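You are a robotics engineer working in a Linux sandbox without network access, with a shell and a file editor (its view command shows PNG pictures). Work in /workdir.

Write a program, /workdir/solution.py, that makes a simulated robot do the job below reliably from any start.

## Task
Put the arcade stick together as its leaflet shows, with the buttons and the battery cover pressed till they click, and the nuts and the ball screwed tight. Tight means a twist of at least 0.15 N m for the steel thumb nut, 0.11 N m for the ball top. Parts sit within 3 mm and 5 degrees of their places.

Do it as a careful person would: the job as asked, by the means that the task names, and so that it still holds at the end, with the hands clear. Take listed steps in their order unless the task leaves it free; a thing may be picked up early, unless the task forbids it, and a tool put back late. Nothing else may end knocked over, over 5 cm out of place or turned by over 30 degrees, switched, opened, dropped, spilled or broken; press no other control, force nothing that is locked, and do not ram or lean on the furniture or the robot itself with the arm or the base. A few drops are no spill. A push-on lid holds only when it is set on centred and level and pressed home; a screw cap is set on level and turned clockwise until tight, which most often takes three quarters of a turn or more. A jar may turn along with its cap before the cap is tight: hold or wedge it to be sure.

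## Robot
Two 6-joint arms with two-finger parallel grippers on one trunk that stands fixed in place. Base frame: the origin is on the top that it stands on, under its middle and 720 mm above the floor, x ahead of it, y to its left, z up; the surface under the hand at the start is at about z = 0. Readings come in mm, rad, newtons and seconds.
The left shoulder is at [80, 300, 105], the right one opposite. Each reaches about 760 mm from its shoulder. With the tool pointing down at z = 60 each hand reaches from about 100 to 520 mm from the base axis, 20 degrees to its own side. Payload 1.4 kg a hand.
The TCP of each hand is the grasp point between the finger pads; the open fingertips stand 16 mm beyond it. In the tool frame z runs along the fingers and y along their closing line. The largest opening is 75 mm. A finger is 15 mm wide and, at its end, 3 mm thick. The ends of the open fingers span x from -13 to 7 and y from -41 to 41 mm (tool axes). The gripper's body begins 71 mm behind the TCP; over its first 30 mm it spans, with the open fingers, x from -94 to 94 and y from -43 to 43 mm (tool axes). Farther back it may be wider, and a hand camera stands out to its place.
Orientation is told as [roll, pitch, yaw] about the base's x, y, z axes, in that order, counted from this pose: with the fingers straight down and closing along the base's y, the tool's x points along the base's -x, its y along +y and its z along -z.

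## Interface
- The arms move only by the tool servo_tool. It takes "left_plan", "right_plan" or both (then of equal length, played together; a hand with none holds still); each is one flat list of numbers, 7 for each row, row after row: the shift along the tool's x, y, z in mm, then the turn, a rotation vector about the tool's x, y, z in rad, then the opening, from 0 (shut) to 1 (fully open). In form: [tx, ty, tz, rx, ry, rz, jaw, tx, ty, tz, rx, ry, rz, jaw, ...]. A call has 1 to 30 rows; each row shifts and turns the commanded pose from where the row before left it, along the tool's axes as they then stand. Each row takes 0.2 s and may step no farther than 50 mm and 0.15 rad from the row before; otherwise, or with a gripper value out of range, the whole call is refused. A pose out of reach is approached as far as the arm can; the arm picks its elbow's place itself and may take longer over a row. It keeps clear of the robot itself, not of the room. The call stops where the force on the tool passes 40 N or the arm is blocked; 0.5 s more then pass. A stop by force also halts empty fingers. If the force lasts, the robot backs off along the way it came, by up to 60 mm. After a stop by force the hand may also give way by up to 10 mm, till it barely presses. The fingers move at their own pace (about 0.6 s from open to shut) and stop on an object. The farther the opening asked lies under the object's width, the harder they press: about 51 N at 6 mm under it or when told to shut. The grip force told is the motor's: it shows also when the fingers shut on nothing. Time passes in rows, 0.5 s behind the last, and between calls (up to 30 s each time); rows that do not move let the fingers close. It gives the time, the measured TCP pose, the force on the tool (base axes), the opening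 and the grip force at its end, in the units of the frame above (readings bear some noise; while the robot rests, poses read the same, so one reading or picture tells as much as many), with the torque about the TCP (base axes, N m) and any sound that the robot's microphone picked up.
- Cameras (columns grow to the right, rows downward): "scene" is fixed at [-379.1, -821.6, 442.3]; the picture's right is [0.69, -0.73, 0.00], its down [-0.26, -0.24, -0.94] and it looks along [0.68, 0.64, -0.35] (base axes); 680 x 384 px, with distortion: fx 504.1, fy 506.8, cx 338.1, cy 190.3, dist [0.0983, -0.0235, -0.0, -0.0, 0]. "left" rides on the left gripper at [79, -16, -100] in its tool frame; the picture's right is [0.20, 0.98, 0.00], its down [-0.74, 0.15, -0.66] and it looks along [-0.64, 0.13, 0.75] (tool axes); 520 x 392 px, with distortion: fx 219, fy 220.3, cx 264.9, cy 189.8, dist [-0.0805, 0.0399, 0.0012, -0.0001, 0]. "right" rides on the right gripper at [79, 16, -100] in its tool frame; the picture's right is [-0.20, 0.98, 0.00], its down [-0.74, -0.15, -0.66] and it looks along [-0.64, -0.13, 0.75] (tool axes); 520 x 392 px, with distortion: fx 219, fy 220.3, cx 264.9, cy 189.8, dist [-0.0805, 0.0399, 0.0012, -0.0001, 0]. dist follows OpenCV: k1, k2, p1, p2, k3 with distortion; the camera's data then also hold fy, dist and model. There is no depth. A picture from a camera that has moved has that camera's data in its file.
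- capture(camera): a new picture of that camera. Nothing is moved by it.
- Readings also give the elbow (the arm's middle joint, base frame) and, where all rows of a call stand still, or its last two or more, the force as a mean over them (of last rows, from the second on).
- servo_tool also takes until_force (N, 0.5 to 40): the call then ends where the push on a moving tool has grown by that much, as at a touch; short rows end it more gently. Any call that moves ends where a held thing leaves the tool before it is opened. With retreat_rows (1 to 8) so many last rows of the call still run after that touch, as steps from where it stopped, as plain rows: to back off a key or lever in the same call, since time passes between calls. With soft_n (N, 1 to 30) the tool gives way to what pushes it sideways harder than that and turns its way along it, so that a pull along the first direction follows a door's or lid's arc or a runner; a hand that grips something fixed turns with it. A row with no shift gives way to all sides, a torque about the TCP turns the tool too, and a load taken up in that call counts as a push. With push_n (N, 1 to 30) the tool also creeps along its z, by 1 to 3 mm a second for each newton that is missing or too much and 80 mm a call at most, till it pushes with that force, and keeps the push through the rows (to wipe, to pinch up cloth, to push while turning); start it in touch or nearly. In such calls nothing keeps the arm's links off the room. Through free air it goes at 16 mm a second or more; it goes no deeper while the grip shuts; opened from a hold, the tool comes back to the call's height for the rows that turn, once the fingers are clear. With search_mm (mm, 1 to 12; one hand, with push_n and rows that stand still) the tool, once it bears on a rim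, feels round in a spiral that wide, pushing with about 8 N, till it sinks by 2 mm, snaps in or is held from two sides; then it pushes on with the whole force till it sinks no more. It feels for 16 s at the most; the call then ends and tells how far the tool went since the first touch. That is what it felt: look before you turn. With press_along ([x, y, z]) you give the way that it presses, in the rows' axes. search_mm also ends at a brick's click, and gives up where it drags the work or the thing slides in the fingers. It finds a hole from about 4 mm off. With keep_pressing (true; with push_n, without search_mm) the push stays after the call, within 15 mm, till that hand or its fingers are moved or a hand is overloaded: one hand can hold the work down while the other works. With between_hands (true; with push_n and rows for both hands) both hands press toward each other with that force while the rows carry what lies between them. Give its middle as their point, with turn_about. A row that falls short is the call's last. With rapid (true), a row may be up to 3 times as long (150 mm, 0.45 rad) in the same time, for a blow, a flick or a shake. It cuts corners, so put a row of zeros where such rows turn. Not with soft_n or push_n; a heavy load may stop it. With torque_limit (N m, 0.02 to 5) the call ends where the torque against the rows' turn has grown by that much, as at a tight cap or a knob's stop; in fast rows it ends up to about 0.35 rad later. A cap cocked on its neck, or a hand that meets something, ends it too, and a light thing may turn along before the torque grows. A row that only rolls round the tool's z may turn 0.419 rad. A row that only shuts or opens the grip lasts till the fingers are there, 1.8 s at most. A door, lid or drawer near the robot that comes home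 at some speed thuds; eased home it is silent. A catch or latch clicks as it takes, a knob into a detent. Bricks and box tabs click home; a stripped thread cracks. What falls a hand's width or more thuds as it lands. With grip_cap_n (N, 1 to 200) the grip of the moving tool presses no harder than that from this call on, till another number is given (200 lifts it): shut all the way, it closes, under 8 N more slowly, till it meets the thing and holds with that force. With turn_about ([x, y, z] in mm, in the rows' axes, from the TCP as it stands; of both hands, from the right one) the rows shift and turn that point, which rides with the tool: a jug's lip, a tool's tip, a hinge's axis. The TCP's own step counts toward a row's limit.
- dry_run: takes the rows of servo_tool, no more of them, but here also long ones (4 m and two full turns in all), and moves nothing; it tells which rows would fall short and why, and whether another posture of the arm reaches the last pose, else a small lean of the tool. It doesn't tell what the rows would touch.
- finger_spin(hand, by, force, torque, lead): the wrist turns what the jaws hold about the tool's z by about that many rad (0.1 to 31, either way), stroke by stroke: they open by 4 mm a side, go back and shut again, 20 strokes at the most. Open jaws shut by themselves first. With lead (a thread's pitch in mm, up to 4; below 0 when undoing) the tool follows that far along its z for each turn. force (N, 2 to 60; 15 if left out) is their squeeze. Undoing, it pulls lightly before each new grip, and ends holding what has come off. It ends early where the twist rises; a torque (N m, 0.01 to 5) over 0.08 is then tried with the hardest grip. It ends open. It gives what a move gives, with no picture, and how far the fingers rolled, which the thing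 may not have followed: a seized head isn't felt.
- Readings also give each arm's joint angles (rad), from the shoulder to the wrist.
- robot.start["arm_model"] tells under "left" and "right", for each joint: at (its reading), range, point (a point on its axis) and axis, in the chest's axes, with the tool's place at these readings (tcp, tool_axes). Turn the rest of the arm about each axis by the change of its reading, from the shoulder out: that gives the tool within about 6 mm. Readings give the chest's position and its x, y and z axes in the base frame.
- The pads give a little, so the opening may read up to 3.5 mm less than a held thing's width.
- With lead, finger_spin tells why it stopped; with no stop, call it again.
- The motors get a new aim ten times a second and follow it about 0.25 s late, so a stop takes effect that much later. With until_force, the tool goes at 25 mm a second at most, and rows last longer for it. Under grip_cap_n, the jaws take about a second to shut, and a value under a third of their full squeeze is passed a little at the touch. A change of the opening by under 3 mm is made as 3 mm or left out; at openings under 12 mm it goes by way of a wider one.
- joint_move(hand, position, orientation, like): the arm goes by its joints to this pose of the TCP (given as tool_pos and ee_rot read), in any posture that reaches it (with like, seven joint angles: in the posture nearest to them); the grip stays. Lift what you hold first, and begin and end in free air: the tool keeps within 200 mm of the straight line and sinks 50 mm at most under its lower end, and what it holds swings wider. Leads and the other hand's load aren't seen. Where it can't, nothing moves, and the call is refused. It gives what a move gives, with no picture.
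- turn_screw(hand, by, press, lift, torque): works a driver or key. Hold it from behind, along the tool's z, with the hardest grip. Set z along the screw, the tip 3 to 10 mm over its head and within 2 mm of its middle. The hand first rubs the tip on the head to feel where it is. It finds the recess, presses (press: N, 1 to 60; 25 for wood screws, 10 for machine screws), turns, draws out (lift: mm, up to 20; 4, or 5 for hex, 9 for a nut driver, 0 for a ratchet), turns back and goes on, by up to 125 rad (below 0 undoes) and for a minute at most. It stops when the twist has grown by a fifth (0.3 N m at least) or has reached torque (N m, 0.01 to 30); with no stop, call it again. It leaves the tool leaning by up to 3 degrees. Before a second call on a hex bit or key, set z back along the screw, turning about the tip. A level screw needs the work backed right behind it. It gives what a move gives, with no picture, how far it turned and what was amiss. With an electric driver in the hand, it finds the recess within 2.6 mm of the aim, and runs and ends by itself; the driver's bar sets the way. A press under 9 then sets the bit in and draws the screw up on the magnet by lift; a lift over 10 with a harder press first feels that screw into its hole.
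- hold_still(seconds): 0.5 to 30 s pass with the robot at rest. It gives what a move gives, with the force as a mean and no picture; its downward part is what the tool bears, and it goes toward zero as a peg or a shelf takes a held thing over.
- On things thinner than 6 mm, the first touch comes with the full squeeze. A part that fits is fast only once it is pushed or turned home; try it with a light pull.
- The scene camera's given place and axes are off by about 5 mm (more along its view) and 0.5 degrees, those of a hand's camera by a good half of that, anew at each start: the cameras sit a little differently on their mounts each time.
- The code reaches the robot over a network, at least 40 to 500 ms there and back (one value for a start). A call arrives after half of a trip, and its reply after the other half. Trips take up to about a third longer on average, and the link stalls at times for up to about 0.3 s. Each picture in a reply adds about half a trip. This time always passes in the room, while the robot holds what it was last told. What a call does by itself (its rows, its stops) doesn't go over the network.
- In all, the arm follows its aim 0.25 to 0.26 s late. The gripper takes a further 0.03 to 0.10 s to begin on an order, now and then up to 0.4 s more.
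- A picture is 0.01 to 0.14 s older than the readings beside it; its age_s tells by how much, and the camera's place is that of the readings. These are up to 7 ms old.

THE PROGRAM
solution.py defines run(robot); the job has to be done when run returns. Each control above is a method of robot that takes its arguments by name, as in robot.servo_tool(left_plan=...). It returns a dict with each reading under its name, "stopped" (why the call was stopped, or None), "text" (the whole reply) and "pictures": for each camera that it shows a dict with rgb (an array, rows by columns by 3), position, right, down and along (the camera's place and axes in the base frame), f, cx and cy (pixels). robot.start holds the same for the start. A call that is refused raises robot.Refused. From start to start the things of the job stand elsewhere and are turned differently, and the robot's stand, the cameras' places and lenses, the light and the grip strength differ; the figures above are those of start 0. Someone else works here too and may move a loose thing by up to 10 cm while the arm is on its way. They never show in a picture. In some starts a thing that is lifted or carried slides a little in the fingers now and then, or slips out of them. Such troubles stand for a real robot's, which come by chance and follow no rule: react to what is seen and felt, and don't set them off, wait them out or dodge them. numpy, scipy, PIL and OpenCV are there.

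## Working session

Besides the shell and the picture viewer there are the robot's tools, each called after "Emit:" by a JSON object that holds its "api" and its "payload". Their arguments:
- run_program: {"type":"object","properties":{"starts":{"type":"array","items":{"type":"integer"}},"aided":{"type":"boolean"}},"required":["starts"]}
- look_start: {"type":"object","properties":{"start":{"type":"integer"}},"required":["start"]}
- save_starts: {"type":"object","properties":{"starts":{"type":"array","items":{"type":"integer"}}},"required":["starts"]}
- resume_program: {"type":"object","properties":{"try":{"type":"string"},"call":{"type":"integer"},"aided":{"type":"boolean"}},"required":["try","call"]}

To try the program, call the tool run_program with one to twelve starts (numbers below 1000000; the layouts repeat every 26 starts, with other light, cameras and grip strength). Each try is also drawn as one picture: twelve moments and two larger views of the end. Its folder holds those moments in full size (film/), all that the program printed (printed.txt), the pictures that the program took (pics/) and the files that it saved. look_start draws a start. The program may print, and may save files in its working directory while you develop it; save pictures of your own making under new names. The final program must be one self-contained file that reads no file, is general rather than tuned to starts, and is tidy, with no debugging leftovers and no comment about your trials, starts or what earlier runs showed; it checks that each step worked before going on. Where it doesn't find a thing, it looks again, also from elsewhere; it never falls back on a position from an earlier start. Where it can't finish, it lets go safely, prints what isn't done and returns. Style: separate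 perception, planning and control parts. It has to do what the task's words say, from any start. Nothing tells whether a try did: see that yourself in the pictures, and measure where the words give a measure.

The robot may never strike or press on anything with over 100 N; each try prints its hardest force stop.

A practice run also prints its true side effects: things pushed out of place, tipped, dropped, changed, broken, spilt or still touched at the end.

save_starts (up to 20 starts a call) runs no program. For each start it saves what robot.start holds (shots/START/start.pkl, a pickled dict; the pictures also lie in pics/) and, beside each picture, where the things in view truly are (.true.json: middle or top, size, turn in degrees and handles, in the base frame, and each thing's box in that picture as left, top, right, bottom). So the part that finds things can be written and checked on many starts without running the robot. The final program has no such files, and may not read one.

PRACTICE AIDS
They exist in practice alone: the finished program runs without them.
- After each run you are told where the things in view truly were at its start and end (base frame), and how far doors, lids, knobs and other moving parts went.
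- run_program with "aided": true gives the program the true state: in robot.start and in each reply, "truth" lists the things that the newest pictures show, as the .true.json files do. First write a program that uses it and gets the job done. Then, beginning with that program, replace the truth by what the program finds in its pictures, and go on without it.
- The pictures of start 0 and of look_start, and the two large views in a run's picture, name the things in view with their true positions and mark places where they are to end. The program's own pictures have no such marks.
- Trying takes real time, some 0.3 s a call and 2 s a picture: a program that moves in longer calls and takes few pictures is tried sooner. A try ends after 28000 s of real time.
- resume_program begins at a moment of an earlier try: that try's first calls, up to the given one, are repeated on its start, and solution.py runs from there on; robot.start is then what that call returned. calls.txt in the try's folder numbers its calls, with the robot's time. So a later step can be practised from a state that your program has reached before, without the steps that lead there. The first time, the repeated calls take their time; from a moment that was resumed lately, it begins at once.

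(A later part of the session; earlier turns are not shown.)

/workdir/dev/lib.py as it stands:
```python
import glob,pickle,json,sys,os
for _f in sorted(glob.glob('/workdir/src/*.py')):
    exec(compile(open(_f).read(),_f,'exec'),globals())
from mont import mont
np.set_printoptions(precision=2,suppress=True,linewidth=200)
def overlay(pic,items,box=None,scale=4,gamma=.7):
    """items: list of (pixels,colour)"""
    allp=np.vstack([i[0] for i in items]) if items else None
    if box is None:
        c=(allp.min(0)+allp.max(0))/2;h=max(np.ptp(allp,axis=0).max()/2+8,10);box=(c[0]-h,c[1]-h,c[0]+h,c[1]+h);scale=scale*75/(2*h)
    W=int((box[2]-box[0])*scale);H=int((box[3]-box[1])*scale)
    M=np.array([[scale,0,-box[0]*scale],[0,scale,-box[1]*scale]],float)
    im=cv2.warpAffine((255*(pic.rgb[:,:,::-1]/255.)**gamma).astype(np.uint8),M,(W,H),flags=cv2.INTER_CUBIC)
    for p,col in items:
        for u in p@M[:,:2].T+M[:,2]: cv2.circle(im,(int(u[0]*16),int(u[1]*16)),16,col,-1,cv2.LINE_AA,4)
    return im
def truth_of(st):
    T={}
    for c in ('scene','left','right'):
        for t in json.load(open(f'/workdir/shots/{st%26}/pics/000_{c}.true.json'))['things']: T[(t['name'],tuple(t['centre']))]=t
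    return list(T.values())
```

```bash
cd /workdir; cat src/34_finder.py src/36_scene.py
```

```text
CELL = 3.0
CELLS = np.stack(np.meshgrid(np.arange(0, 700, CELL), np.arange(-680, 260, CELL), indexing="ij"), -1)


@dataclass(eq=False)
class Thing:
    """A part and its pose: in the world, in the case's frame if mounted, in the tool's if held."""
    kind: Kind
    pose: np.ndarray
    score: float = 1.0

    def solids(self, frame=np.eye(4)):
        return [(piece, frame @ self.pose) for piece in self.kind.solids]

    def covers(self, other):
        """Whether the middle of another thing lies within this one, or nearly."""
        x, y, _ = carry(inverse(self.pose), other.pose[:3, 3])
        return (np.abs([x, y]) < np.abs(self.kind.face.points[:, :2]).max(0) + 8).all()


class View:
    """A picture with the camera's place in the world and the solids known to be in its way."""

    def __init__(self, picture, camera, solids):
        self.picture, self.camera, self.back = picture, camera, inverse(camera)
        self.blockers = [(piece, self.back @ pose, 1.2) for piece, pose in solids]
        self._plane = None, None, None

    def behind(self, solids):
        """The same view with more solids in its way."""
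        view = View(self.picture, self.camera, solids)
        view.blockers += self.blockers
        return view

    def sight(self, points):
        """The pixels of world points, and how well each is seen (0 if not at all)."""
        seen = carry(self.back, points)
        pixels, distance = self.picture.pixels(seen), np.linalg.norm(seen, axis=1)
        clear = self.picture.shows(pixels, 2) & (seen[:, 2] > 0.45 * distance) & (distance < 520)
        clear[clear] = ~self.picture.hidden(seen[clear], self.blockers)
        return pixels, clear * (200 / np.maximum(distance, 150)) ** 3

    def from_above(self, paint, height):
        """Where a paint shows on a level plane, cell by cell, and how well each cell is seen."""
        if height != self._plane[0]:
            pixels, weight = self.sight(np.c_[CELLS.reshape(-1, 2), np.full(CELLS.size // 2, height)])
            self._plane = height, np.float32(pixels).reshape(CELLS.shape), np.float32(weight).reshape(CELLS.shape[:2])
        _, pixels, weight = self._plane
        return self.picture.sample(self.picture.painted(paint), pixels) / np.float32(255), weight

    def fit(self, pieces, pose, covariance, reach, ignore=()):
        """Fits an outline; both poses are in the world."""
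        blockers = [blocker for blocker in self.blockers if blocker[0] not in (*pieces, *ignore)]
        fit = self.picture.fit(pieces, self.back @ pose, covariance, blockers, reach)
        fit.pose = self.camera @ fit.pose
        return fit


def face_stencils(face, yaw):
    """The cells inside a face and those in a band round it."""
    steps = np.arange(-np.ceil(face.radius / CELL) - 4, np.ceil(face.radius / CELL) + 5) * CELL
    cells = np.stack(np.meshgrid(steps, steps, indexing="ij"), -1) @ turn(2, yaw)[:2, :2]
    sides = ConvexHull(face.points[:, :2]).equations
    outside = (cells @ sides[:, :2].T + sides[:, 2]).max(-1)
    return (outside < -1).astype(np.float32), ((outside > 4) & (outside < 11)).astype(np.float32)


def paint_share(views, paint, height):
    """The share of the views that show a paint in each cell, and whether the cell is seen."""
    layers = [view.from_above(paint, height) for view in views]
    total = sum(weight for _, weight in layers)
    seen = np.minimum(total / 0.1, 1)
    return seen * sum(shown * weight for shown, weight in layers) / (total + 1e-6), seen


def likely_places(kind, views):
    """Places where the kind's paint fills its face, with table and not that paint round it; best first."""
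    share, seen = paint_share(views, kind.paint, kind.face.centre[2])
    wood, _ = paint_share(views, "wood", kind.face.centre[2])

    def means(stencil, *layers):
        total = cv2.filter2D(seen, -1, stencil) + 0.1 * stencil.sum()
        return [cv2.filter2D(layer, -1, stencil) / total for layer in layers]

    def likeness(inside, band):
        (filled,), (spilled, table) = means(inside, share), means(band, share, wood)
        return filled * (1 - spilled) * (0.6 + 0.4 * table)
    yaws = np.arange(0, kind.period, 12 * DEG) if kind.period else np.zeros(1)
    scores = np.array([likeness(*face_stencils(kind.face, yaw)) for yaw in yaws])
    best = scores.max(0)
    peaks = np.argwhere((best == cv2.dilate(best, np.ones((9, 9)))) & (best > 0.2))
    return sorted((Thing(kind, upright(*CELLS[i, j], 0, yaws[scores[:, i, j].argmax()]), best[i, j]) for i, j in peaks),
                  key=lambda thing: -thing.score)


def upright_spread(kind, mm, degrees, height=0.5):
    """Covariance of a part that stands upright, its place known so well."""
    return spread([mm, mm, height], [0.1, 0.1, degrees if kind.period else 0.01])


def examine(thing, views, least=0.01):
    """Fits a thing that stands on the table to its best views and scores it; None if none shows it well."""
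    kind, pose = thing.kind, thing.pose
    probes = np.vstack([kind.face.points[::max(1, len(kind.face.points) // 8)], [0, 0, kind.height]])
    sights = [view.sight(carry(pose, probes))[1] for view in views]
    merits = np.array([sight.mean() * (sight > 0).mean() ** 2 for sight in sights])
    best = [i for i in np.argsort(-merits)[:4] if merits[i] > max(0.15 * merits.max(), least)]
    if not best:
        return None
    for mm, degrees, reach in ((4.0, 6.0, 7.0), (1.0, 1.5, 2.0)):
        fits = [views[i].fit(kind.pieces, pose, upright_spread(kind, mm, degrees), reach) for i in best]
        weights = [merits[i] * fit.support ** 4 + 1e-9 for i, fit in zip(best, fits)]
        step = np.average([step_of(inverse(pose) @ fit.pose) for fit in fits], 0, weights)
        pose = pose @ upright(*step[:2], 0, step[5])
    return Thing(kind, pose, np.average([fit.support for fit in fits], weights=[fit.seen + 1e-9 for fit in fits]))


def ring_pattern(view):
    """The case's rough pose from its coloured rings, with the rings' middles in its frame and in the world."""
    layers = {colour: view.from_above(colour, CASE_TOP + 2) for colour in RINGS}
    glows = {colour: np.sqrt(cv2.GaussianBlur(shown * (weight > 0), (0, 0), 12 / CELL))
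             for colour, (shown, weight) in layers.items()}
    best = 0.0, np.eye(4)
    for yaw in np.arange(0, 360, 4) * DEG:
        score = sum(np.roll(glows[colour], -np.round(turn(2, yaw)[:2, :2] @ at / CELL).astype(int), (0, 1))
                    for colour, at in RINGS.items())
        if score.max() > best[0]:
            best = score.max(), upright(*CELLS.reshape(-1, 2)[score.argmax()], CASE_TOP, yaw)
    known, found = [], []
    for colour, (shown, weight) in layers.items():
        distance = np.linalg.norm(CELLS - carry(best[1], [*RINGS[colour], 0])[:2], axis=-1)
        ring = shown * (distance < 32)
        if (weight[distance < 22] > 0).all() and ring.sum() * CELL ** 2 > 300:
            known.append([*RINGS[colour], 0])
            found.append([*np.average(CELLS.reshape(-1, 2), 0, ring.ravel()), CASE_TOP + 2])
    return best[1], np.array(known, float), np.array(found)


class Scene:
    """What the hand's camera has shown of the case, the parts and the rest of the table."""
    FAIR_FIT, SURE_FIT = 0.62, 0.8
    CASE_SHIFT = spread([1.5, 1.5, 0.01], [0.01, 0.01, 0.5])

    def __init__(self, calibration):
        self.calibration = calibration
        self.loose, self.mounted = [], []
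        self.clutter, self.bare = np.zeros((0, 3)), []

    def fixtures(self, case):
        """The solids that stand on the case, with their poses in the world."""
        return [(stud, case) for stud in CASE_STUDS] + [solid for thing in self.mounted for solid in thing.solids(case)]

    def standing(self, but=None):
        """The solids of the case, of what is on it and of the loose parts, with their poses in the world."""
        case = self.calibration.case()
        loose = [solid for thing in self.loose if thing is not but for solid in thing.solids()]
        return [(CASE_BODY, case)] + self.fixtures(case) + loose

    def view(self, shot, solids=None):
        """A shot's view, hidden by the hand and the given solids, or else by the case with what is on it."""
        if solids is None:
            solids = [(CASE_BODY, self.calibration.case())] + self.fixtures(self.calibration.case())
        tool = self.calibration.tool(shot.stance.joints, shot.stance.drive)
        hand = [(piece, tool @ pose) for piece, pose in hand_pieces(shot.stance.width)]
        held = shot.held.solids(tool) if shot.held else []
        return View(shot.picture, tool @ self.calibration.seat(), [*hand, *held, *solids])

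    # ------------------------------------------------------------------ the hand and the case

    def see_fingers(self, shot):
        """Learns the camera's seat on the hand from the outline of the empty fingers."""
        def clear(points):
            x, y, z = points.T
            apart_from_other = (shot.stance.width > 10) | (np.abs(y) > 1.2 + 0.12 * np.maximum(0, -z - 5)) & (x > 0)
            return (np.abs(z - FINGER_SECTIONS[1][0]) > 0.2) & (z > -50) & (x > -32) & apart_from_other
        calibration = self.calibration
        covariance = calibration.covariance[calibration.SEAT, calibration.SEAT] + calibration.TOOL_NOISE
        fit = shot.picture.fit(finger(-1, shot.stance.width) + finger(1, shot.stance.width),
                               inverse(calibration.seat()), covariance, (), 6.0, clear)
        if fit.support > 0.5:
            calibration.add_finger_view(fit)

    def _fit_case(self, shot, seen, covariance, reach):
        """Fits the case's marks, from and to a pose in the camera's frame."""
        view = self.view(shot, ())
        blockers = view.blockers + [(piece, pose, 1.0) for piece, pose in self.fixtures(seen)]
        return shot.picture.fit(CASE_MARKS, seen, covariance, blockers, reach)

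    def _case_by_rings(self, shot):
        """Fits the case with no regard to where it last stood; None if too few rings show."""
        view = self.view(shot, ())
        rough, known, found = ring_pattern(view)
        if len(known) < 3:
            return None
        pixels, guess = shot.picture.pixels(carry(view.back, found)), view.back @ rough
        covariance = self.calibration.view_noise(shot.stance, rough) + spread([20, 20, 0.01], [0.01, 0.01, 10])
        prior = np.linalg.cholesky(np.linalg.inv(covariance)).T

        def misfit(step):
            return np.r_[(shot.picture.pixels(carry(guess @ nudge(step), known)) - pixels).ravel(), prior @ step]
        seen = guess @ nudge(least_squares(misfit, np.zeros(6), loss="soft_l1", x_scale="jac").x)
        for reach in (8.0, 3.0):
            fit = self._fit_case(shot, seen, covariance, reach)
            seen = fit.pose
        return fit if fit.seen > 100 and fit.support > 0.6 else None

    def see_case(self, shot):
        """Learns from the case in a picture; gives its pose as seen from there, or None if it is not seen."""
        calibration, fit = self.calibration, None
        if calibration.knows_case:
            expected, covariance = calibration.case_in_view(shot.stance)
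            fit = self._fit_case(shot, expected, covariance + self.CASE_SHIFT, 8.0)
            if fit.seen < 40:
                return None
        if fit is None or fit.support < 0.6:
            fit = self._case_by_rings(shot)
            if fit is None:
                return None
        if calibration.knows_case:
            moved = step_of(inverse(expected) @ fit.pose)[[0, 1, 5]]
            leeway = 3 * np.sqrt(np.diag(covariance))[[0, 1, 5]] + [1.5, 1.5, 0.6 * DEG]
        if not calibration.knows_case or (np.abs(moved) > leeway).any():
            calibration.add_case_place(calibration.camera(shot.stance) @ fit.pose)
        calibration.add_view(shot.stance, fit)
        return calibration.camera(shot.stance) @ fit.pose

    # ------------------------------------------------------------------ loose parts

    def find(self, kind, views, count=1):
        """Up to so many parts of a kind that stand on the table and are not known yet; best first."""
        found = []
        for place in likely_places(kind, views):
            if sum(thing.score > self.SURE_FIT for thing in found) == count or len(found) == count + 4:
                break
            if not any(thing.covers(place) for thing in self.loose + found):
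                found += filter(None, [examine(place, views)])
        return sorted((thing for thing in found if thing.score > self.FAIR_FIT), key=lambda thing: -thing.score)[:count]

    def take_stock(self, shots, kinds):
        """Checks the known parts that show, and looks for the missing ones; tells whether much has changed."""
        views, changed = [self.view(shot) for shot in shots], False
        for thing in list(self.loose):
            others = [solid for other in self.loose if other is not thing for solid in other.solids()
                      if apart(other.pose, thing.pose) < 120]
            again = examine(thing, [view.behind(others) for view in views], 0.2)
            if again and again.score > self.FAIR_FIT:
                changed |= apart(again.pose, thing.pose) > 5
                thing.pose = again.pose
            elif again and again.score < 0.5:
                self.loose.remove(thing)
                changed = True
        for kind in dict.fromkeys(kinds):
            missing = kinds.count(kind) - sum(thing.kind is kind for thing in self.loose)
            found = self.find(kind, views, missing) if missing > 0 else []
            self.loose += found
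            changed |= bool(found)
        return changed

    def map_clutter(self, shots):
        """Notes bare patches of the table, and takes what hides a wide one for a slope that rises away from the arm."""
        layers = [self.view(shot, self.standing()).from_above("wood", 0.0) for shot in shots]
        seen = sum(weight for _, weight in layers) > 0
        bare = np.any([shown * weight > 0.04 for shown, weight in layers], 0)
        roomy = cv2.blur(bare.astype(np.float32), (21, 21)) > 0.97
        self.bare = list(CELLS[::8, ::8][roomy[::8, ::8]])
        own_foot = (np.abs(CELLS - ARM_FOOT[:2]) < (80, 135)).all(-1)
        covered = cv2.morphologyEx((seen & ~bare & ~own_foot).astype(np.uint8), cv2.MORPH_CLOSE, np.ones((3, 3)))
        covered = cv2.morphologyEx(covered, cv2.MORPH_OPEN, np.ones((15, 15)))
        height = np.zeros(covered.shape)
        for i in range(1, len(height)):
            height[i] = covered[i] * (height[i - 1] + 2.1 * CELL)
        cells, height = CELLS[::2, ::4].reshape(-1, 2), height[::2, ::4].ravel()
        self.clutter = np.vstack([np.c_[cells, np.full(len(cells), z)][height >= z] for z in np.arange(5, 260, 15.0)])

    # ------------------------------------------------------------------ the part in the hand

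    def see_grasped(self, shot, thing):
        """The part in the tool's frame, from a picture in which it is gripped and still stands on the table."""
        fit = self.view(shot).fit(thing.kind.pieces, thing.pose, upright_spread(thing.kind, 2.0, 2.0, 0.2), 4.0)
        tool = self.calibration.tool(shot.stance.joints, shot.stance.drive)
        return Thing(thing.kind, inverse(tool) @ fit.pose, fit.support)

    def see_held(self, shot):
        """The held part again; it keeps its old pose unless it has plainly slid in the fingers."""
        held, tool = shot.held, self.calibration.tool(shot.stance.joints, shot.stance.drive)
        view, to_part = self.view(shot, ()), adjoint(inverse(held.pose))
        fit = view.fit(held.kind.pieces, tool @ held.pose, to_part @ spread([0.7, 0.3, 0.7], 0.5) @ to_part.T, 3.0)
        middle = [0, 0, held.kind.height / 2]
        was, now = (view.picture.pixels(carry(view.back @ pose, middle)) for pose in (tool @ held.pose, fit.pose))
        if fit.support > 0.8 * held.score and np.linalg.norm(now - was) < 1.5:
            return held
        loose, pose = to_part @ spread([2.0, 0.3, 4.0], [0.5, 5.0, 0.5]) @ to_part.T, tool @ held.pose
        for reach in (16.0, 3.0):
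            fit = view.fit(held.kind.pieces, pose, loose, reach)
            pose = fit.pose
        return Thing(held.kind, inverse(tool) @ pose, fit.support)

    def see_mounted(self, shot, case, thing, mm):
        """A part on the case, fitted to a picture that shows the case at the given pose."""
        view = self.view(shot, [(CASE_BODY, case @ shift(z=-1.0))] + self.fixtures(case))
        fit = view.fit(thing.kind.pieces, case @ thing.pose, upright_spread(thing.kind, mm, mm, 0.1), 3.0)
        return Thing(thing.kind, inverse(case) @ fit.pose, fit.support)
```

```bash
cd /workdir; cat src/40_planner.py src/50_arm.py src/55_hand.py
```

```text
# ======================================================================== planning

TRAVEL_HEIGHT = 148.0
SPARE_OPENING = 12.0
STRAIGHT_ELBOW = np.arctan2(FOREARM[1], FOREARM[0])
NEAR_FOOT = 235.0
ARM_BASE = np.vstack([*(block(45, 100, (0, z), ARM_FOOT[:2]).lid for z in (30, 60)),
                      *(lathe([(48, z)], ARM_FOOT[:2], sides=24).points for z in range(70, 165, 15))])

# The sweep over the table: bearing from the arm's foot (degrees), distance, and the hand's roll (degrees).
SWEEP = ((-28, 170, -62), (-15, 300, -55), (-22, 330, 10), (-30, 230, 25), (10, 200, 0),
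         (12, 325, 0), (40, 345, -20), (45, 320, 40), (58, 240, -35), (56, 225, 40))
# Views of the case: x and y from its middle, height, the hand's yaw and lean (degrees), and the opening.
CASE_VIEWS = ((-20, 90, 150, -40, 0, 75), (-50, -40, 165, 20, 0, 75), (-10, -110, 160, 70, 0, 0),
              (50, -10, 120, 100, 0, 40), (10, 0, 125, 0, 0, 0), (-30, -10, 130, 0, 25, 75),
              (-20, 10, 110, 20, 15, 0), (50, -10, 120, -70, 0, 75))


def bearing(tool):
    return np.arctan2(tool[1, 3] - ARM_FOOT[1], tool[0, 3] - ARM_FOOT[0])


def reach(tool):
    return apart(tool, shift(*ARM_FOOT))


def outward(tool, by):
    return shift(by * np.cos(bearing(tool)), by * np.sin(bearing(tool))) @ tool


def hand_pose(point, yaw, lean=0.0):
    """The tool at a point with the fingers down, leaned about their closing line toward the camera."""
    return upright(*point, yaw) @ turn(1, -lean) @ FINGERS_DOWN


def grasp_pose(kind, yaw, lean=0.0):
    """The tool in a part's frame. However it leans, its fingertips end at the same height."""
    depth = (kind.grip_depth - FINGER_SECTIONS[0][1] * abs(np.sin(lean))) / np.cos(lean)
    return hand_pose((0, 0, kind.grip_height), yaw, lean) @ shift(z=depth - FINGER_TIP)


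def shortfall(value, wanted, scale):
    return (max(0.0, wanted - value) / scale) ** 2


class Planner:
    """Chooses poses of the tool that the arm reaches with ease and that keep the hand off other things."""

    def __init__(self, scene, arm):
        self.scene, self.calibration, self.arm = scene, scene.calibration, arm

    # ------------------------------------------------------------------ judging a pose

    def strain(self, tool):
        """Grows toward the joints' limits and a straight elbow; infinite out of reach."""
        joints = self.calibration.joints(tool)
        room, bend = joint_room(joints), joints[2] - STRAIGHT_ELBOW
        return np.inf if room < 0.04 or bend < 0.25 else shortfall(room, 0.2, 0.1) + shortfall(bend, 0.9, 0.2)

    def obstacles(self, near, but=None):
        """Points on all that stands round a place."""
        points = np.vstack([self.scene.clutter, *(carry(pose, piece.lid) for piece, pose in self.scene.standing(but))])
        return points[np.linalg.norm(points[:, :2] - near[:2, 3], axis=1) < 240]

    @staticmethod
    def clearance(tool, opening, obstacles):
        """How near the hand comes to anything that stands higher than its fingertips."""
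        points = obstacles[obstacles[:, 2] > carry(tool, [0, 0, FINGER_TIP])[2] - 1]
        pieces = hand_pieces(opening) + [(CAMERA_MOUNT, np.eye(4)), (WRIST, np.eye(4))]
        return min(piece.distance(carry(inverse(tool @ pose), points)).min(initial=np.inf) for piece, pose in pieces)

    def foot_room(self, tool):
        """About how near the hand comes to its own arm's foot."""
        return self.clearance(tool, 50, ARM_BASE) if reach(tool) < NEAR_FOOT + 40 else np.inf

    def cost(self, tool, rise, opening, obstacles):
        """Of working at a pose, which the tool must reach straight down from so much higher."""
        strain = max(self.strain(tool), self.strain(shift(z=rise) @ tool))
        clearance = self.clearance(tool, opening, obstacles) if strain < np.inf else -np.inf
        if clearance < -3:
            return np.inf
        roll = wrap(yaw_of(tool @ FINGERS_DOWN) - bearing(tool))
        return strain + 0.2 * roll ** 2 + shortfall(clearance, 14, 3.5) + shortfall(self.foot_room(tool), 20, 12)

    def cheapest(self, options, opening=lambda tool: None, depth=0.0):
        """Of (cost, pose) pairs, the best pose that the robot lets the tool reach and press so far down from."""
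        for cost, tool in sorted(options, key=lambda option: option[0]):
            if cost == np.inf:
                break
            if reach(tool) > NEAR_FOOT:
                return tool
            poses = self.route(self.arm.tool, tool) + [shift(z=-depth) @ outward(tool, -4)]
            joints = [self.calibration.joints(pose) for pose in poses]
            if min(map(joint_room, joints)) > 0 and self.arm.may_pass(joints, opening(tool)):
                return tool
        raise Trouble("the hand finds no way to a place")

    # ------------------------------------------------------------------ getting about

    def raised(self, tool, height):
        """The tool at another height, leaned back as far as the arm needs; near its foot it may stay lower."""
        frame, room = upright(*tool[:3, 3], bearing(tool)), min(10.0, self.foot_room(tool)) - 2
        for z in np.arange(height, min(tool[2, 3], height - 45), -10):
            poses = (shift(z=z - tool[2, 3]) @ frame @ turn(1, -lean) @ inverse(frame) @ tool
                     for lean in np.arange(0, 50, 2) * DEG)
            pose = next((pose for pose in poses if self.strain(pose) < np.inf), None)
            if pose is not None and self.foot_room(pose) > room:
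                return pose
        return tool

    def route(self, start, goal):
        """Straight up, across at a safe height and well away from the arm's foot, and straight down."""
        def column(tool):
            heights = [*np.arange(tool[2, 3] + 20, TRAVEL_HEIGHT - 10, 30), max(TRAVEL_HEIGHT, tool[2, 3])]
            poses = [self.raised(tool, height) for height in heights]
            if across and reach(tool) < NEAR_FOOT - 35:
                poses.append(self.raised(outward(poses[-1], NEAR_FOOT - 25 - reach(tool)), heights[-1]))
            return poses
        across = apart(start, goal) > 25 or abs(wrap(yaw_of(start @ FINGERS_DOWN) - yaw_of(goal @ FINGERS_DOWN))) > 0.4
        return column(start) + column(goal)[::-1] + [goal]

    def sweep(self):
        poses = [hand_pose((upright(*ARM_FOOT[:2], 0, swing * DEG) @ [distance, 0, 155, 1])[:3], (swing + roll) * DEG)
                 for swing, distance, roll in SWEEP]
        return [self.raised(pose, pose[2, 3]) for pose in poses]

    def case_views(self):
        middle = self.calibration.case()[:2, 3]
        return [(self.raised(hand_pose((*middle + (x, y), z), yaw * DEG, lean * DEG), z), opening)
                for x, y, z, yaw, lean, opening in CASE_VIEWS]

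    # ------------------------------------------------------------------ handling parts

    def _placings(self, step, held):
        case, kind = self.calibration.case(), step.kind
        obstacles = self.obstacles(case @ shift(*step.place))
        tools = [case @ upright(*step.place, step.seat, yaw) @ inverse(held)
                 for yaw in np.arange(0, 2 * np.pi - 0.01, kind.period or 15 * DEG)]
        return [(self.cost(tool, step.entry - step.seat + 12, kind.width(inverse(held)) + 10, obstacles), tool)
                for tool in tools]

    def placing_cost(self, step, held):
        return np.inf if step.kind.skew(inverse(held)) else min(cost for cost, _ in self._placings(step, held))

    def placing(self, step, held):
        """The part's best yaw on the case; held is its pose in the tool's frame."""
        tool = self.cheapest(self._placings(step, held), depth=22.0 if step.clicks else 8.0)
        return yaw_of(inverse(self.calibration.case()) @ tool @ held)

    def grasp(self, thing, step):
        """The best pose of the tool in a part's frame, for taking it up and for setting it in.

        If need be it is one that only does to move the part elsewhere, such as a box taken askew."""
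        @cache
        def afterwards(yaw, lean):
            cost = self.placing_cost(step, inverse(grasp_pose(kind, yaw, lean)))
            return cost if cost < np.inf else 25.0
        kind, obstacles, options = thing.kind, self.obstacles(thing.pose, thing), []
        for lean, yaw in product(np.arange(-32, 41, 8) * DEG, np.arange(0, 360, 15) * DEG):
            grasp = grasp_pose(kind, yaw, lean)
            skew, opening = kind.skew(grasp), kind.width(grasp) + SPARE_OPENING
            if skew < 35 * DEG and opening < Arm.FULL_OPENING:
                cost = self.cost(thing.pose @ grasp, kind.rise + 10, opening, obstacles)
                if cost < np.inf:
                    cost += 10 * skew + afterwards(yaw if kind.period else 0.0, lean)
                    options.append((cost + (lean / 0.3) ** 2 + 1.5 * (opening > 62), thing.pose @ grasp))
        back = inverse(thing.pose)
        return back @ self.cheapest(options, lambda tool: kind.width(back @ tool) + SPARE_OPENING)

    def parking(self, held):
        """The best pose of the tool for setting the held part down on a bare patch of the table."""
        here, opening, options = self.arm.tool, held.kind.width(inverse(held.pose)) + SPARE_OPENING, []
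        for spot in (shift(*at) for at in self.scene.bare):
            obstacles = self.obstacles(spot)
            room = np.linalg.norm(obstacles[:, :2] - spot[:2, 3], axis=1).min(initial=np.inf) - held.kind.radius
            if room > 8 and 200 < reach(spot) < 430:
                extra = shortfall(room, 35, 12) + apart(spot, here) / 150
                tools = [spot @ turn(2, yaw) @ inverse(held.pose) for yaw in np.arange(0, 360, 60) * DEG]
                options += [(self.cost(tool, 20, opening, obstacles) + extra, tool) for tool in tools]
        return self.cheapest(options)

    def stroke(self, kind, seat):
        """The widest turn that the hand can make round a screwed part: its middle pose, and half its angle."""
        obstacles, runs, pitch = self.obstacles(seat), [[]], 3.5 * DEG
        for roll in np.arange(126 * DEG, -127 * DEG, -pitch):
            tool = shift(*seat[:3, 3]) @ grasp_pose(kind, bearing(seat) + roll)
            if (self.strain(tool) < 1.5 and self.foot_room(tool) > 15
                    and self.clearance(tool, kind.width(tool) + 8, obstacles) > 4):
                runs[-1].append(tool)
            else:
                runs.append([])
        run = max(runs, key=len)
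        if len(run) < 15:
            raise Trouble(f"there is no room to turn the {kind.name}")
        return run[len(run) // 2], (len(run) - 1) // 2 * pitch


# ========================================================================= control

class Arm:
    """Moves the right arm by its joints, and makes up for their friction and softness."""
    DEAD_BAND = np.array([5, 10, 10, 9, 8, 6]) * 1e-3
    STIFFNESS = np.array([80, 80, 80, 10, 10, 10]) * 1e3
    FULL_OPENING = 75.0

    def __init__(self, robot, calibration):
        self.robot, self.calibration = robot, calibration
        self.clicks = 0
        self._take(robot.start)
        self.aim, self.opening = self.joints.copy(), min(self.width, self.FULL_OPENING)
        self.bias, self.dead_band = np.zeros(6), self.DEAD_BAND.copy()

    def _take(self, reply):
        self.reply = reply
        self.joints, self.width = read_joints(reply), reply["right_width"]
        self.force, self.twist = np.array(reply["right_contact_force"], float), reply["right_wrist_torque"][2]
        self._listen(reply)

    def _listen(self, reply):
        self.clicks += "snap" in reply["text"]
        return reply

    @property
    def stance(self):
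        return Stance(self.joints, np.clip((self.aim - self.bias - self.joints) / self.dead_band, -1, 1), self.width)

    @property
    def tool(self):
        return self.calibration.tool(self.joints, self.stance.drive)

    def _plan(self, aims):
        poses = tool_at(np.vstack([self.aim, *aims]))
        rows = np.c_[step_of(inverse(poses[:-1]) @ poses[1:]), np.full(len(aims), self.opening / self.FULL_OPENING)]
        return rows.round(6).ravel().tolist()

    def send(self, aims, opening=None, **options):
        """Plays one row for each aim; tells why it was stopped, if it was."""
        self.opening = self.opening if opening is None else float(np.clip(opening, 0, self.FULL_OPENING))
        for first in range(0, len(aims), 30):
            part = aims[first:first + 30]
            self._take(self.robot.servo_tool(right_plan=self._plan(part), **options))
            self.aim = part[-1]
            stopped = self.reply["stopped"] or ("out of reach" if "out of reach" in self.reply["text"] else None)
            if stopped:
                self.aim, self.bias = self.joints.copy(), np.zeros(6)
                return stopped
        return None

    def may_pass(self, waypoints, opening=None):
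        """Asks the robot whether the arm keeps clear of itself; it judges by the opening as that stands."""
        if opening is not None and abs(opening - self.opening) > 3:
            self.grip(opening)
        aims = [self.aim]
        for goal in waypoints:
            aims += list(np.linspace(aims[-1], goal + self.bias, int(np.abs(goal - aims[-1]).max() / 0.6) + 2)[1:])
        return "fall short" not in self.robot.dry_run(right_plan=self._plan(aims[1:][-30:]))["text"]

    @staticmethod
    def _between(start, end, pace):
        """Rows along a straight line of the joints, no more than the pace apart."""
        poses = tool_at(np.linspace(start, end, 9))
        steps = step_of(inverse(poses[:-1]) @ poses[1:])
        size = 8 * max(np.linalg.norm(steps[:, :3], axis=1).max() / pace,
                       np.linalg.norm(steps[:, 3:], axis=1).max() / 0.14)
        return list(np.linspace(start, end, int(size) + 2)[1:])

    def _wind_up(self, joints, push):
        """How far the aim must lie beyond the joints for the tool to push down with a force."""
        return -push * jacobian(lambda q: tool_at(q)[2, 3], joints) / self.STIFFNESS

    def move(self, waypoints, opening=None, pace=40.0, push=0.0, touching=False, **options):
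        """Goes through joint readings, and at the last of them pushes down with a force."""
        wanted, aims = self.joints, [self.aim]
        for goal in waypoints:
            start, way = wanted, np.clip((goal - wanted) / 0.003, -1, 1)
            for wanted in self._between(start, goal, pace):
                aims += self._between(aims[-1], wanted + self.bias + way * self.dead_band, 45.0)
        if push:
            aims += self._between(aims[-1], aims[-1] + self._wind_up(wanted, push), 8.0)
        before = self.joints
        stopped = self.send(aims[1:], opening, **options)
        if not (stopped or touching or push):
            lag, moved = self.aim - self.joints, (self.joints - before) * way > 0.003
            surprise = moved * (lag - way * self.dead_band - self.bias)
            self.dead_band = np.clip(self.dead_band + 0.08 * surprise * way, 0.002, 0.04)
            self.bias = np.clip(self.bias + 0.45 * surprise, lag - 1.2 * self.dead_band, lag + 1.2 * self.dead_band)
        return stopped

    def grip(self, opening, **options):
        return self.send([self.aim], opening, **options)

    def capture(self):
        return Picture(self._listen(self.robot.capture(camera="right"))["pictures"]["right"])


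class Hand:
    """Takes the tool through poses of the world, and feels what it meets."""
    SQUEEZE = 40.0
    TIGHT = 0.32    # N m; about twice what the task asks, since the joints' friction shows in the reading

    def __init__(self, arm, planner):
        self.arm, self.planner, self.held = arm, planner, None

    def shoot(self):
        return Shot(self.arm.capture(), self.arm.stance, self.held)

    def go(self, poses, **options):
        """Tells whether the move was ended by the torque limit."""
        joints = [self.arm.calibration.joints(pose) for pose in poses]
        if min(map(joint_room, joints)) < 0:
            raise Trouble("a place is out of reach")
        return self._check(self.arm.move(joints, **options))

    def _check(self, stopped):
        if self.held and ("left the tool" in (stopped or "") or self.arm.width < 0.5 * self.held.kind.grip_widths[0]):
            name, self.held = self.held.kind.name, None
            raise Trouble(f"the {name} slipped out of the fingers")
        if stopped and "torque" not in stopped:
            raise Trouble(f"the arm was stopped ({stopped})")
        return bool(stopped)

    def travel(self, goal, **options):
        self.go(self.planner.route(self.arm.tool, goal), **options)

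    def glide(self, goal, pace=12.0, **options):
        """Goes along a straight line."""
        start = self.arm.tool
        step = step_of(inverse(start) @ goal)
        parts = int(max(np.linalg.norm(step[:3]) / 12, np.linalg.norm(step[3:]) / 0.12)) + 1
        self.go([start @ nudge(step * (i + 1) / parts) for i in range(parts)], pace=pace, **options)

    def rise(self, by, **options):
        self.go([self.planner.raised(self.arm.tool, self.arm.tool[2, 3] + by * share) for share in (0.3, 0.6, 1.0)],
                pace=12.0, **options)

    def miss(self, goal):
        """How far the fingertips are beside and above where they should be."""
        x, y, z = carry(self.arm.tool, [0, 0, FINGER_TIP]) - carry(goal, [0, 0, FINGER_TIP])
        return np.hypot(x, y), z

    def settle(self, goal, beside, above, tries=4, **options):
        """Goes to a pose, and again till the fingertips are that near to it."""
        self.glide(goal, 8.0, **options)
        for _ in range(tries):
            if (np.abs(self.miss(goal)) < (beside, above)).all():
                break
            self.glide(goal, 3.0)

    def shut(self, kind, grasp, squeeze=SQUEEZE):
        """Tells whether the fingers met something as wide as that part."""
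        self.arm.grip(0, grip_cap_n=squeeze)
        return -3.5 - 25 * kind.skew(grasp) < self.arm.width - kind.width(grasp) < 1.5 + 8 * kind.skew(grasp)

    def let_go(self, margin=10.0):
        """Takes the load off the part and opens."""
        self.held = None
        self.arm.move([self.arm.joints], touching=True)
        self.arm.grip(self.arm.width + margin)

    def feel_in(self, inside):
        """Lowers the held part to just under a pose; tells whether it got there."""
        self.glide(shift(z=-4.5) @ inside, 4.0, touching=True)
        return self.miss(inside)[1] < 0

    def press(self, force):
        self._check(self.arm.move([self.arm.joints], push=force))

    def rolled(self, middle):
        return step_of(inverse(middle) @ self.arm.tool)[5]

    def roll(self, middle, angle, **options):
        """Turns about the axis of a pose, till the tool stands so far clockwise of it."""
        now = self.rolled(middle)
        return self.go([middle @ turn(2, a) for a in np.linspace(now, angle, int(abs(angle - now) / 0.13) + 2)[1:]],
                       **options)

    def turn_till_tight(self, kind, middle, half, most):
        """Screws a part down stroke by stroke, and then in small steps till it is tight; gives the turns made."""
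        drag, turned, stiff = [0.05], 0.0, False
        while turned < 2 * np.pi * most:
            self.roll(shift(z=1) @ middle, -half)
            self.settle(middle @ turn(2, -half), 1.5, 1.2, 2)
            if not self.shut(kind, middle, 200.0 if stiff else 25.0):
                raise Trouble(f"the {kind.name} is not on its thread")
            if stiff:
                for angle in np.arange(4, 46, 3.5) * DEG:
                    self.go([middle @ turn(2, angle - half)], touching=True)
                    if self.arm.twist - np.median(drag) > self.TIGHT:
                        self.let_go(8.0)
                        return turned / (2 * np.pi)
                stiff = False
            else:
                stiff = self.roll(shift(z=-1) @ middle, half, touching=True, torque_limit=0.12)
                drag += [] if stiff else [self.arm.twist]
            turned += self.rolled(middle) + half
            self.let_go(8.0)
        raise Trouble(f"the {kind.name} does not get tight")
```

```bash
cd /workdir; cat src/60_job.py dev/dbg.py dev/sm.py
```

```text
# ========================================================================= the job

# Where a part is tried, in turn, round the place at which its hole is seen.
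PECKS = [shift(radius * np.cos(angle), radius * np.sin(angle))
         for radius, angles in ((0.0, (0, 0)), (1.2, (0, 180, 60, 240, 120, 300)), (2.4, (30, 210, 90, 270, 150, 330)))
         for angle in np.array(angles) * DEG]


class Assembly:
    """Works through the leaflet, and checks each step before the next."""

    def __init__(self, robot):
        start = robot.start
        self.calibration = Calibration(inverse(read_tool(start)) @ read_camera(start["pictures"]["right"]))
        self.scene = Scene(self.calibration)
        self.arm = Arm(robot, self.calibration)
        self.planner = Planner(self.scene, self.arm)
        self.hand = Hand(self.arm, self.planner)
        self.todo = list(LEAFLET)

    def work(self):
        self.survey()
        while self.todo:
            self.mount(self.todo[0])
            self.todo.pop(0)

    # ------------------------------------------------------------------ looking

    def look_from(self, poses, opening=None):
        """A picture from the end of a way, or from as far as the arm gets along it."""
        with suppress(Trouble):
            self.hand.go(poses, opening=opening)
        return self.hand.shoot()

    def look_round(self):
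        """Pictures from the poses of the sweep, the nearest first."""
        poses = self.planner.sweep()
        while poses:
            pose = poses.pop(np.argmin([apart(pose, self.arm.tool) for pose in poses]))
            self.hand.travel(pose, opening=0)
            yield self.hand.shoot()

    def take_stock(self, shots):
        kinds = [step.kind for step in self.todo]
        self.scene.take_stock(shots, kinds[1:] if self.hand.held else kinds)

    def survey(self):
        """Finds the case, calibrates the hand on it, and finds the parts and the clutter round them."""
        self.hand.go([self.planner.raised(self.arm.tool, 180), self.planner.raised(hand_pose((280, -350, 0), 0), 180)])
        shots = [self.look_from([pose], 0) for pose in self.planner.sweep()]
        for shot in [shot for shot in shots if self.scene.see_case(shot) is None]:
            self.scene.see_case(shot)
        if not self.calibration.knows_case:
            raise Trouble("the case is not in sight")
        for pose, opening in self.planner.case_views():
            shots.append(self.look_from([pose], opening))
            self.scene.see_fingers(shots[-1])
            self.scene.see_case(shots[-1])
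        self.take_stock(shots)
        self.scene.map_clutter(shots)

    def locate(self, kind):
        """A loose part of this kind; if none is known, the table is searched."""
        shots, search = [], self.look_round()
        while not any(thing.kind is kind for thing in self.scene.loose):
            shots.append(next(search, None))
            if shots[-1] is None:
                raise Trouble(f"no {kind.name} stands on the table")
            self.scene.see_case(shots[-1])
            self.take_stock(shots[-3:])
        return next(thing for thing in self.scene.loose if thing.kind is kind)

    def stays(self, thing):
        """Looks at a part again, and tells whether it is still where it was."""
        was = thing.pose
        self.take_stock([self.hand.shoot()])
        return thing in self.scene.loose and apart(thing.pose, was) < 6

    def sight_slot(self, step, must_see=False):
        """A step's place on the case's top, and the held part, as they are seen from here."""
        shot, was = self.hand.shoot(), self.calibration.case()
        case = self.scene.see_case(shot)
        if case is None and must_see and all(self.scene.see_case(shot) is None for shot in self.look_round()):
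            raise Trouble("the case is not in sight")
        if apart(self.calibration.case() @ shift(*step.place), was @ shift(*step.place)) > 6:
            raise Trouble("the case has moved")
        self.hand.held = self.scene.see_held(shot)
        case = self.calibration.case() if case is None else case
        slot = case @ shift(*step.place)
        joystick = next((thing for thing in self.scene.mounted if thing.kind is JOYSTICK), None)
        if joystick and step.place == WELL:
            slot = case @ shift(*self.scene.see_mounted(shot, case, joystick, 1.0).pose[:2, 3])
        return upright(*slot[:3, 3], yaw_of(slot))

    # ------------------------------------------------------------------ the steps

    def mount(self, step):
        """Does one step of the leaflet; after a mishap it tries again, with a fresh grip every other time."""
        for attempt in range(6):
            try:
                if self.hand.held and attempt % 2 == 0:
                    self.set_down()
                if not self.hand.held:
                    self.pick(step)
                seat = self.insert(step)
                break
            except Trouble as trouble:
                print(f"Trying again: {trouble}.")
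        else:
            raise Trouble(f"the {step.kind.name} could not be set in")
        if step.turns:
            self.screw(step, seat)
        else:
            self.hand.let_go()
        self.hand.rise(step.kind.rise + 12)
        self.scene.mounted.append(Thing(step.kind, upright(*step.place, step.seat)))

    def pick(self, step):
        kind, hand = step.kind, self.hand
        for _ in range(8):
            thing = self.locate(kind)
            grasp = self.planner.grasp(thing, step)
            hand.travel(self.planner.raised(thing.pose @ grasp, TRAVEL_HEIGHT), opening=kind.width(grasp) + SPARE_OPENING)
            if not self.stays(thing):
                continue
            grasp = self.planner.grasp(thing, step)
            hand.travel(shift(z=kind.rise + 10) @ thing.pose @ grasp, opening=kind.width(grasp) + SPARE_OPENING)
            if self.stays(thing) and self.take(thing, grasp):
                if not kind.skew(grasp) and self.planner.placing_cost(step, hand.held.pose) < np.inf:
                    return
                self.set_down()
        raise Trouble(f"the {kind.name} could not be picked up")

    def take(self, thing, grasp):
        """Comes down on a part from just above it, grips and lifts it; tells whether that worked."""
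        kind, hand = thing.kind, self.hand
        hand.settle(shift(z=kind.rise + 3) @ thing.pose @ grasp, 1.8, 2.5)
        for higher in (0.0, 1.3):
            goal = shift(z=higher) @ thing.pose @ grasp
            hand.settle(goal, 1.5, 0.9, 3)
            if hand.miss(goal)[1] < 3 and hand.shut(kind, grasp):
                hand.held = self.scene.see_grasped(hand.shoot(), thing)
                self.scene.loose.remove(thing)
                self.scene.bare.append(thing.pose[:2, 3])
                hand.rise(15)
                return True
            self.arm.grip(kind.width(grasp) + SPARE_OPENING)
        hand.rise(kind.rise + 10)
        return False

    def set_down(self):
        """Puts the held part on a bare patch of the table."""
        hand, held = self.hand, self.hand.held
        spot = self.planner.parking(held)
        hand.travel(shift(z=10) @ spot)
        hand.glide(shift(z=-3) @ spot, 4.0, touching=True)
        pose = self.arm.tool @ held.pose
        self.scene.loose.insert(0, Thing(held.kind, upright(*pose[:2, 3], 0, yaw_of(pose))))
        hand.let_go()
        hand.rise(held.kind.rise + 12)

    def insert(self, step):
        """Sets the held part in and presses it home; gives the pose of its seat in the world."""
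        hand = self.hand
        yaw = self.planner.placing(step, hand.held.pose)
        slot = self.calibration.case() @ shift(*step.place)

        def tool(height):
            return slot @ upright(0, 0, height, yaw) @ inverse(hand.held.pose)
        hand.travel(self.planner.raised(tool(step.entry + 20), max(TRAVEL_HEIGHT, tool(step.entry + 20)[2, 3])))
        slot = self.sight_slot(step, must_see=True)
        hand.travel(tool(step.entry + 10))
        for peck in PECKS:
            slot = self.sight_slot(step) @ peck
            hand.settle(tool(step.entry + 4), 0.8, 2.0)
            clicks = self.arm.clicks
            if hand.feel_in(tool(step.inside)):
                break
            hand.glide(tool(step.entry + 10))
        else:
            raise Trouble(f"the {step.kind.name} does not go in")
        slot = shift(*(self.arm.tool @ hand.held.pose)[:2, 3] - slot[:2, 3]) @ slot
        if step.turns:
            return slot @ shift(z=step.seat)
        hand.glide(tool(step.seat), 6.0, touching=True)
        for force in (10, 16, 22, 28, 33) if step.clicks else (5, 10):
            hand.press(force)
            if self.arm.clicks > clicks if step.clicks else hand.miss(tool(step.seat))[1] < 2:
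                return slot @ shift(z=step.seat)
        raise Trouble(f"the {step.kind.name} does not go home")

    def screw(self, step, seat):
        self.hand.press(4)
        self.hand.let_go(8.0)
        turns = self.hand.turn_till_tight(step.kind, *self.planner.stroke(step.kind, seat), step.turns + 4)
        if turns < 0.6 * step.turns:
            raise Trouble(f"the {step.kind.name} jams on its thread")

    def retire(self):
        """Sets down what the hand still holds, and takes the hand clear of the work."""
        with suppress(Trouble):
            if self.hand.held:
                self.set_down()
        with suppress(Trouble):
            if not self.hand.held and self.arm.width > self.arm.opening + 2:
                self.hand.let_go()
            self.hand.travel(self.planner.raised(hand_pose((280, -380, 0), 0), 170))


def run(robot):
    assembly = Assembly(robot)
    try:
        assembly.work()
        print("The arcade stick is put together.")
    except (Trouble, robot.Refused) as trouble:
        print(f"Stopped: {trouble}. Not done: {', '.join(step.kind.name for step in assembly.todo)}.")
    assembly.retire()
"""debug wrapper: logs, checkpoints, resume"""
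import lib,time,io,traceback
from lib import *
F=[None];N=[0];SH=[];TRUTH=[None];A=[None]
def log(*a):
    if F[0] is None: F[0]=open('debug.txt','a')
    print(*a,file=F[0],flush=True)
lib.log=log
class Rob:
    def __init__(s,r): s.r=r;s.start=r.start;s.Refused=r.Refused
    def __getattr__(s,n):
        f=getattr(s.r,n)
        def g(**k):
            x=f(**k);N[0]+=1
            if n=='capture': TRUTH[0]=x.get('truth')
            return x
        return g
import re
def notes(r): return [l for l in r['text'].split('\n') if l and not re.match(r'(left_|right_|chest|clock|truth|right joints allow|left joints allow)',l)]
D=[0]
def wrap_(cls,name,after=None,before=None):
    f=getattr(cls,name)
    def g(s,*a,**k):
        if before: before(s,*a,**k)
        r=f(s,*a,**k)
        if after: after(s,r,*a,**k)
        return r
    setattr(cls,name,g)
def fmt(P): return f"{P[:3,3].round(1)} yaw {yaw_of(P)/DEG:.1f} tilt {tilt_of(P)/DEG:.1f}"
def fmth(P): return f"{P[:3,3].round(2)} axis {(P[:3,2]/DEG).round(1)[:2]}"
def a_send(s,r,aims,opening=None,**k):
    T=s.tool;x=''
    j=A[0]
    if j and j.hand.held and j.todo and j.calibration.knows_case:
        d=inverse(j.calibration.case()@shift(*j.todo[0].place))@T@j.hand.held.pose
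        if np.hypot(*d[:2,3])<15: x=f' part {d[:3,3].round(1)}'
    log(f"    #{N[0]} t{s.reply['clock']:.0f} n{len(aims)} tcp {T[:3,3].round(1)} y{yaw_of(T@FINGERS_DOWN)/DEG:.0f} F {s.force} Mz {s.twist} w {s.width} g {s.reply['right_grasp_force']}{x}",k or '',notes(s.reply) or '')
wrap_(Arm,'send',a_send)
def a_shoot(s,r):
    SH.append(dict(n=N[0],stance=r.stance.__dict__,held=r.held and (r.held.kind.name,r.held.pose),values=s.arm.calibration.values.copy(),truth=TRUTH[0],step=len(LEAFLET)-len(A[0].todo)))
    log(f'  shot #{N[0]}')
wrap_(Hand,'shoot',a_shoot)
wrap_(Hand,'settle',lambda s,r,goal,*a,**k:log('  settled %.1f %.1f'%s.miss(goal)))
wrap_(Hand,'feel_in',lambda s,r,*a,**k:log('  feel_in',r))
wrap_(Scene,'see_case',lambda s,r,sh:log('  case',None if r is None else (step_of(inverse(s.calibration.case())@r)/[1,1,1,DEG,DEG,DEG]).round(2),'places',(len(s.calibration.values)-24)//3))
wrap_(Scene,'see_grasped',lambda s,r,sh,t:log('  grasped',fmth(r.pose),'%.2f'%r.score))
wrap_(Scene,'see_held',lambda s,r,sh:log('  held','same' if r is sh.held else 'SLID '+fmth(r.pose)+' %.2f'%r.score))
wrap_(Scene,'see_mounted',lambda s,r,*a:log('  mounted',r.kind.name,fmt(r.pose),'%.2f'%r.score))
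OLD={}
def b_stock(s,*a): OLD.clear();OLD.update({t:t.pose for t in s.loose})
def a_stock(s,r,*a):
    k=A[0].todo[0].kind
    log('  stock',len(s.loose),'/',len(A[0].todo),*[f'NEW {t.kind.name} {t.pose[:2,3].round()} {t.score:.2f};' for t in s.loose if t not in OLD],*[f'LOST {t.kind.name};' for t in OLD if t not in s.loose],*[f'{t.kind.name} d {(t.pose-OLD[t])[:2,3].round(1)};' for t in s.loose if t in OLD and (t.kind is k or apart(t.pose,OLD[t])>3)])
wrap_(Scene,'take_stock',a_stock,b_stock)
def a_grasp(s,r,t,st):
    T=t.pose@r;log('  grasp at',t.pose[:2,3].round(),'roll %.0f lean %.0f clear %.0f strain %.1f'%(wrap(yaw_of(T@FINGERS_DOWN)-bearing(T))/DEG,np.arcsin(r[2,0])/DEG*-1,s.clearance(T,t.kind.width(r)+12,s.obstacles(t.pose,t)),s.strain(T)),'r %.0f foot %.0f skew %.0f'%(reach(T),s.foot_room(T),t.kind.skew(r)/DEG))
wrap_(Planner,'grasp',a_grasp)
wrap_(Planner,'stroke',lambda s,r,*a:log('  stroke %.0f'%(2*r[1]/DEG)))
wrap_(Arm,'may_pass',lambda s,r,w,o=None:log('  may_pass',r,'#%d'%N[0],'r %.0f'%reach(tool_at(w[-1])),o))
wrap_(Hand,'turn_till_tight',lambda s,r,*a:log('  turns %.1f'%r))
wrap_(Assembly,'set_down',lambda s,r:log('  SETDOWN',fmt(s.scene.loose[0].pose)))
STATIC={}
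def _reg():
    for i,st in enumerate(LEAFLET): STATIC[f's{i}']=st;STATIC[f'k{i}']=st.kind
_reg();BYID={id(v):k for k,v in STATIC.items()}
class Pk(pickle.Pickler):
    def persistent_id(s,o): return 'robot' if isinstance(o,Rob) else BYID.get(id(o))
def load_ck(path,robot=None):
    class Up(pickle.Unpickler):
        def persistent_load(s,p): return robot if p=='robot' else STATIC[p]
    return Up(open(path,'rb')).load()
def checkpoint(j,name):
    r=j.arm.reply;j.arm.reply={k:v for k,v in r.items() if k!='pictures'}
    Pk(open(f'ck_{name}.pkl','wb')).dump((j,N[0]));log(f'CHECKPOINT ck_{name} call {N[0]}')
def truth_line(j):
    T=TRUTH[0] or [];c=[t for t in T if 'case' in t['name']]
    if c:
        C=upright(*c[0]['centre'][:2],46,c[0]['yaw']*DEG)
        return [(t['name'],carry(inverse(C),t['centre'])[:2].round(1),t['foot_top_z'][0]-46,t['tilt']) for t in T if t['foot_top_z'][0]>5]
def b_mount(s,st):
    i=LEAFLET.index(st);log(f"=== {i} {st.kind.name} t {s.arm.reply['clock']}");checkpoint(s,i);save()
wrap_(Assembly,'mount',None,b_mount)
wrap_(Assembly,'screw',None,lambda s,st,*a:checkpoint(s,f'{LEAFLET.index(st)}s'))
_init=Trouble.__init__
def tell_truth(j):
    for cam in ('scene','right'):
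        T=j.arm.robot.r.capture(camera=cam).get('truth') or [];N[0]+=1
        log('  TRUTH',cam,[(t['name'],t['centre'],t['foot_top_z'],t['yaw'],t['tilt']) for t in T if j.todo[0].kind.name.split()[0] in t['name']+' thumb'*('nut' in t['name']) or 'case' in t['name']])
        if cam=='right': SH.append(dict(n=N[0],stance=j.arm.stance.__dict__,held=None,values=j.calibration.values.copy(),truth=T,step=len(LEAFLET)-len(j.todo)))
def t_init(s,*a):
    _init(s,*a);log('  TROUBLE',*a)
    if A[0] and A[0].todo and re.search('slipped|stands|thread|tight|go in|go home|case',a[0]): tell_truth(A[0])
_mount=Assembly.mount
GO_ON=[True];LAST=[15]
def mount_on(s,st):
    if LEAFLET.index(st)>LAST[0]: return
    try: _mount(s,st)
    except Trouble as t:
        log('  GAVEUP',t);print('GAVEUP',t)
        if st.kind is JOYSTICK or not GO_ON[0]: raise
        if s.hand.held: s.set_down()
Assembly.mount=mount_on
Trouble.__init__=t_init
def save(): pickle.dump(SH,open('shots.pkl','wb'))
def go(robot,ck=None,prep=None):
    rob=Rob(robot);init=Assembly.__init__
    def ini(s,r):
        A[0]=s
        if ck:
            j,N[0]=load_ck(ck,rob);s.__dict__=j.__dict__;s.survey=lambda:None
            if prep: prep(s)
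        else: init(s,r)
    Assembly.__init__=ini
    if ck:
        gs=lambda s:{k:v for k,v in s.__dict__.items() if k!='survey'};Assembly.__getstate__=gs
    try: lib.run(rob)
    except BaseException: log(traceback.format_exc());raise
    finally: save();print('clock',A[0].arm.reply['clock'],'calls',N[0])
import sys,re,glob
verbose='-v' in sys.argv
for run in [a for a in sys.argv[1:] if a[0]!='-']:
  for d in sorted(glob.glob(f'/workdir/runs/{run}*'),key=lambda d:int(d.split('start')[1])):
    T=open(d+'/debug.txt').read();parts=re.split(r'^=== ',T,flags=re.M)
    print(d.split('/')[-1],'end t',re.findall(r' t(\d+) n',T)[-1],'survey',re.findall(r'stock (\d+ / \d+)',parts[0])[-1:], *re.findall(r'TROUBLE.*',parts[0]))
    for p in parts[1:]:
        L=p.split('\n');o=L[0].split(' t ')[0][:16].ljust(16);flag=False
        g=re.findall(r'grasp at (\[.*?\]) roll (\S+) lean (\S+) clear (\S+)',p)
        if g: o+=' r%s l%s c%s'%g[-1][1:]
        if len(g)>2: o+=f' PLANS{len(g)}';flag=True
        m=re.findall(r'grasped (\[.*?\]) axis .*?\] (\S+)',p);o+=''.join(' g'+x[1] for x in m)
        for i,l in enumerate(L):
            if 'feel_in' in l:
                k=i-1
                while k>0 and L[k].startswith('    #'): k-=1
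                o+=' set(%s) in%s%d'%(L[k].split('settled ')[-1],'' if 'True' in l else 'FAIL',i-k-1);flag|=i-k-1>1
                pp=re.search(r'part (\[.*?\])',L[i-1]);o+=' '+(re.sub(r'\s+',' ',pp[1]) if pp else '')
        s=[l for l in L if 'snap' in l]
        if s: o+=' snap F%s z%s'%(re.search(r'F \[.*?(\S+)\s*\]',s[0])[1],(re.search(r'part \[.*?(\S+)\s*\]',s[0]) or [0,'?'])[1])
        o+=''.join(' turns'+x for x in re.findall(r'  turns (\S+)',p))
        n=p.count('torque_limit')
        if n: o+=f" strokes {n} stops {p.count('torque grew')} Mz {max(map(float,re.findall(r'Mz (\S+)',p)))}"
        for key in ('GAVEUP','SETDOWN','may_pass False','SLID','NEW','LOST','TROUBLE','short','heard: [^s]','case None','left the tool','passed its limit'):
            x=re.findall(key+r'.{0,38}',p)
            if x: o+=f' |{len(x)}x {x[0]}';flag=True
        pl=re.findall(r'places (\d+)',p)
        if len(set(pl))>1: o+=' CASEMOVED';flag=True
        if flag or verbose: print('  ',o)
```

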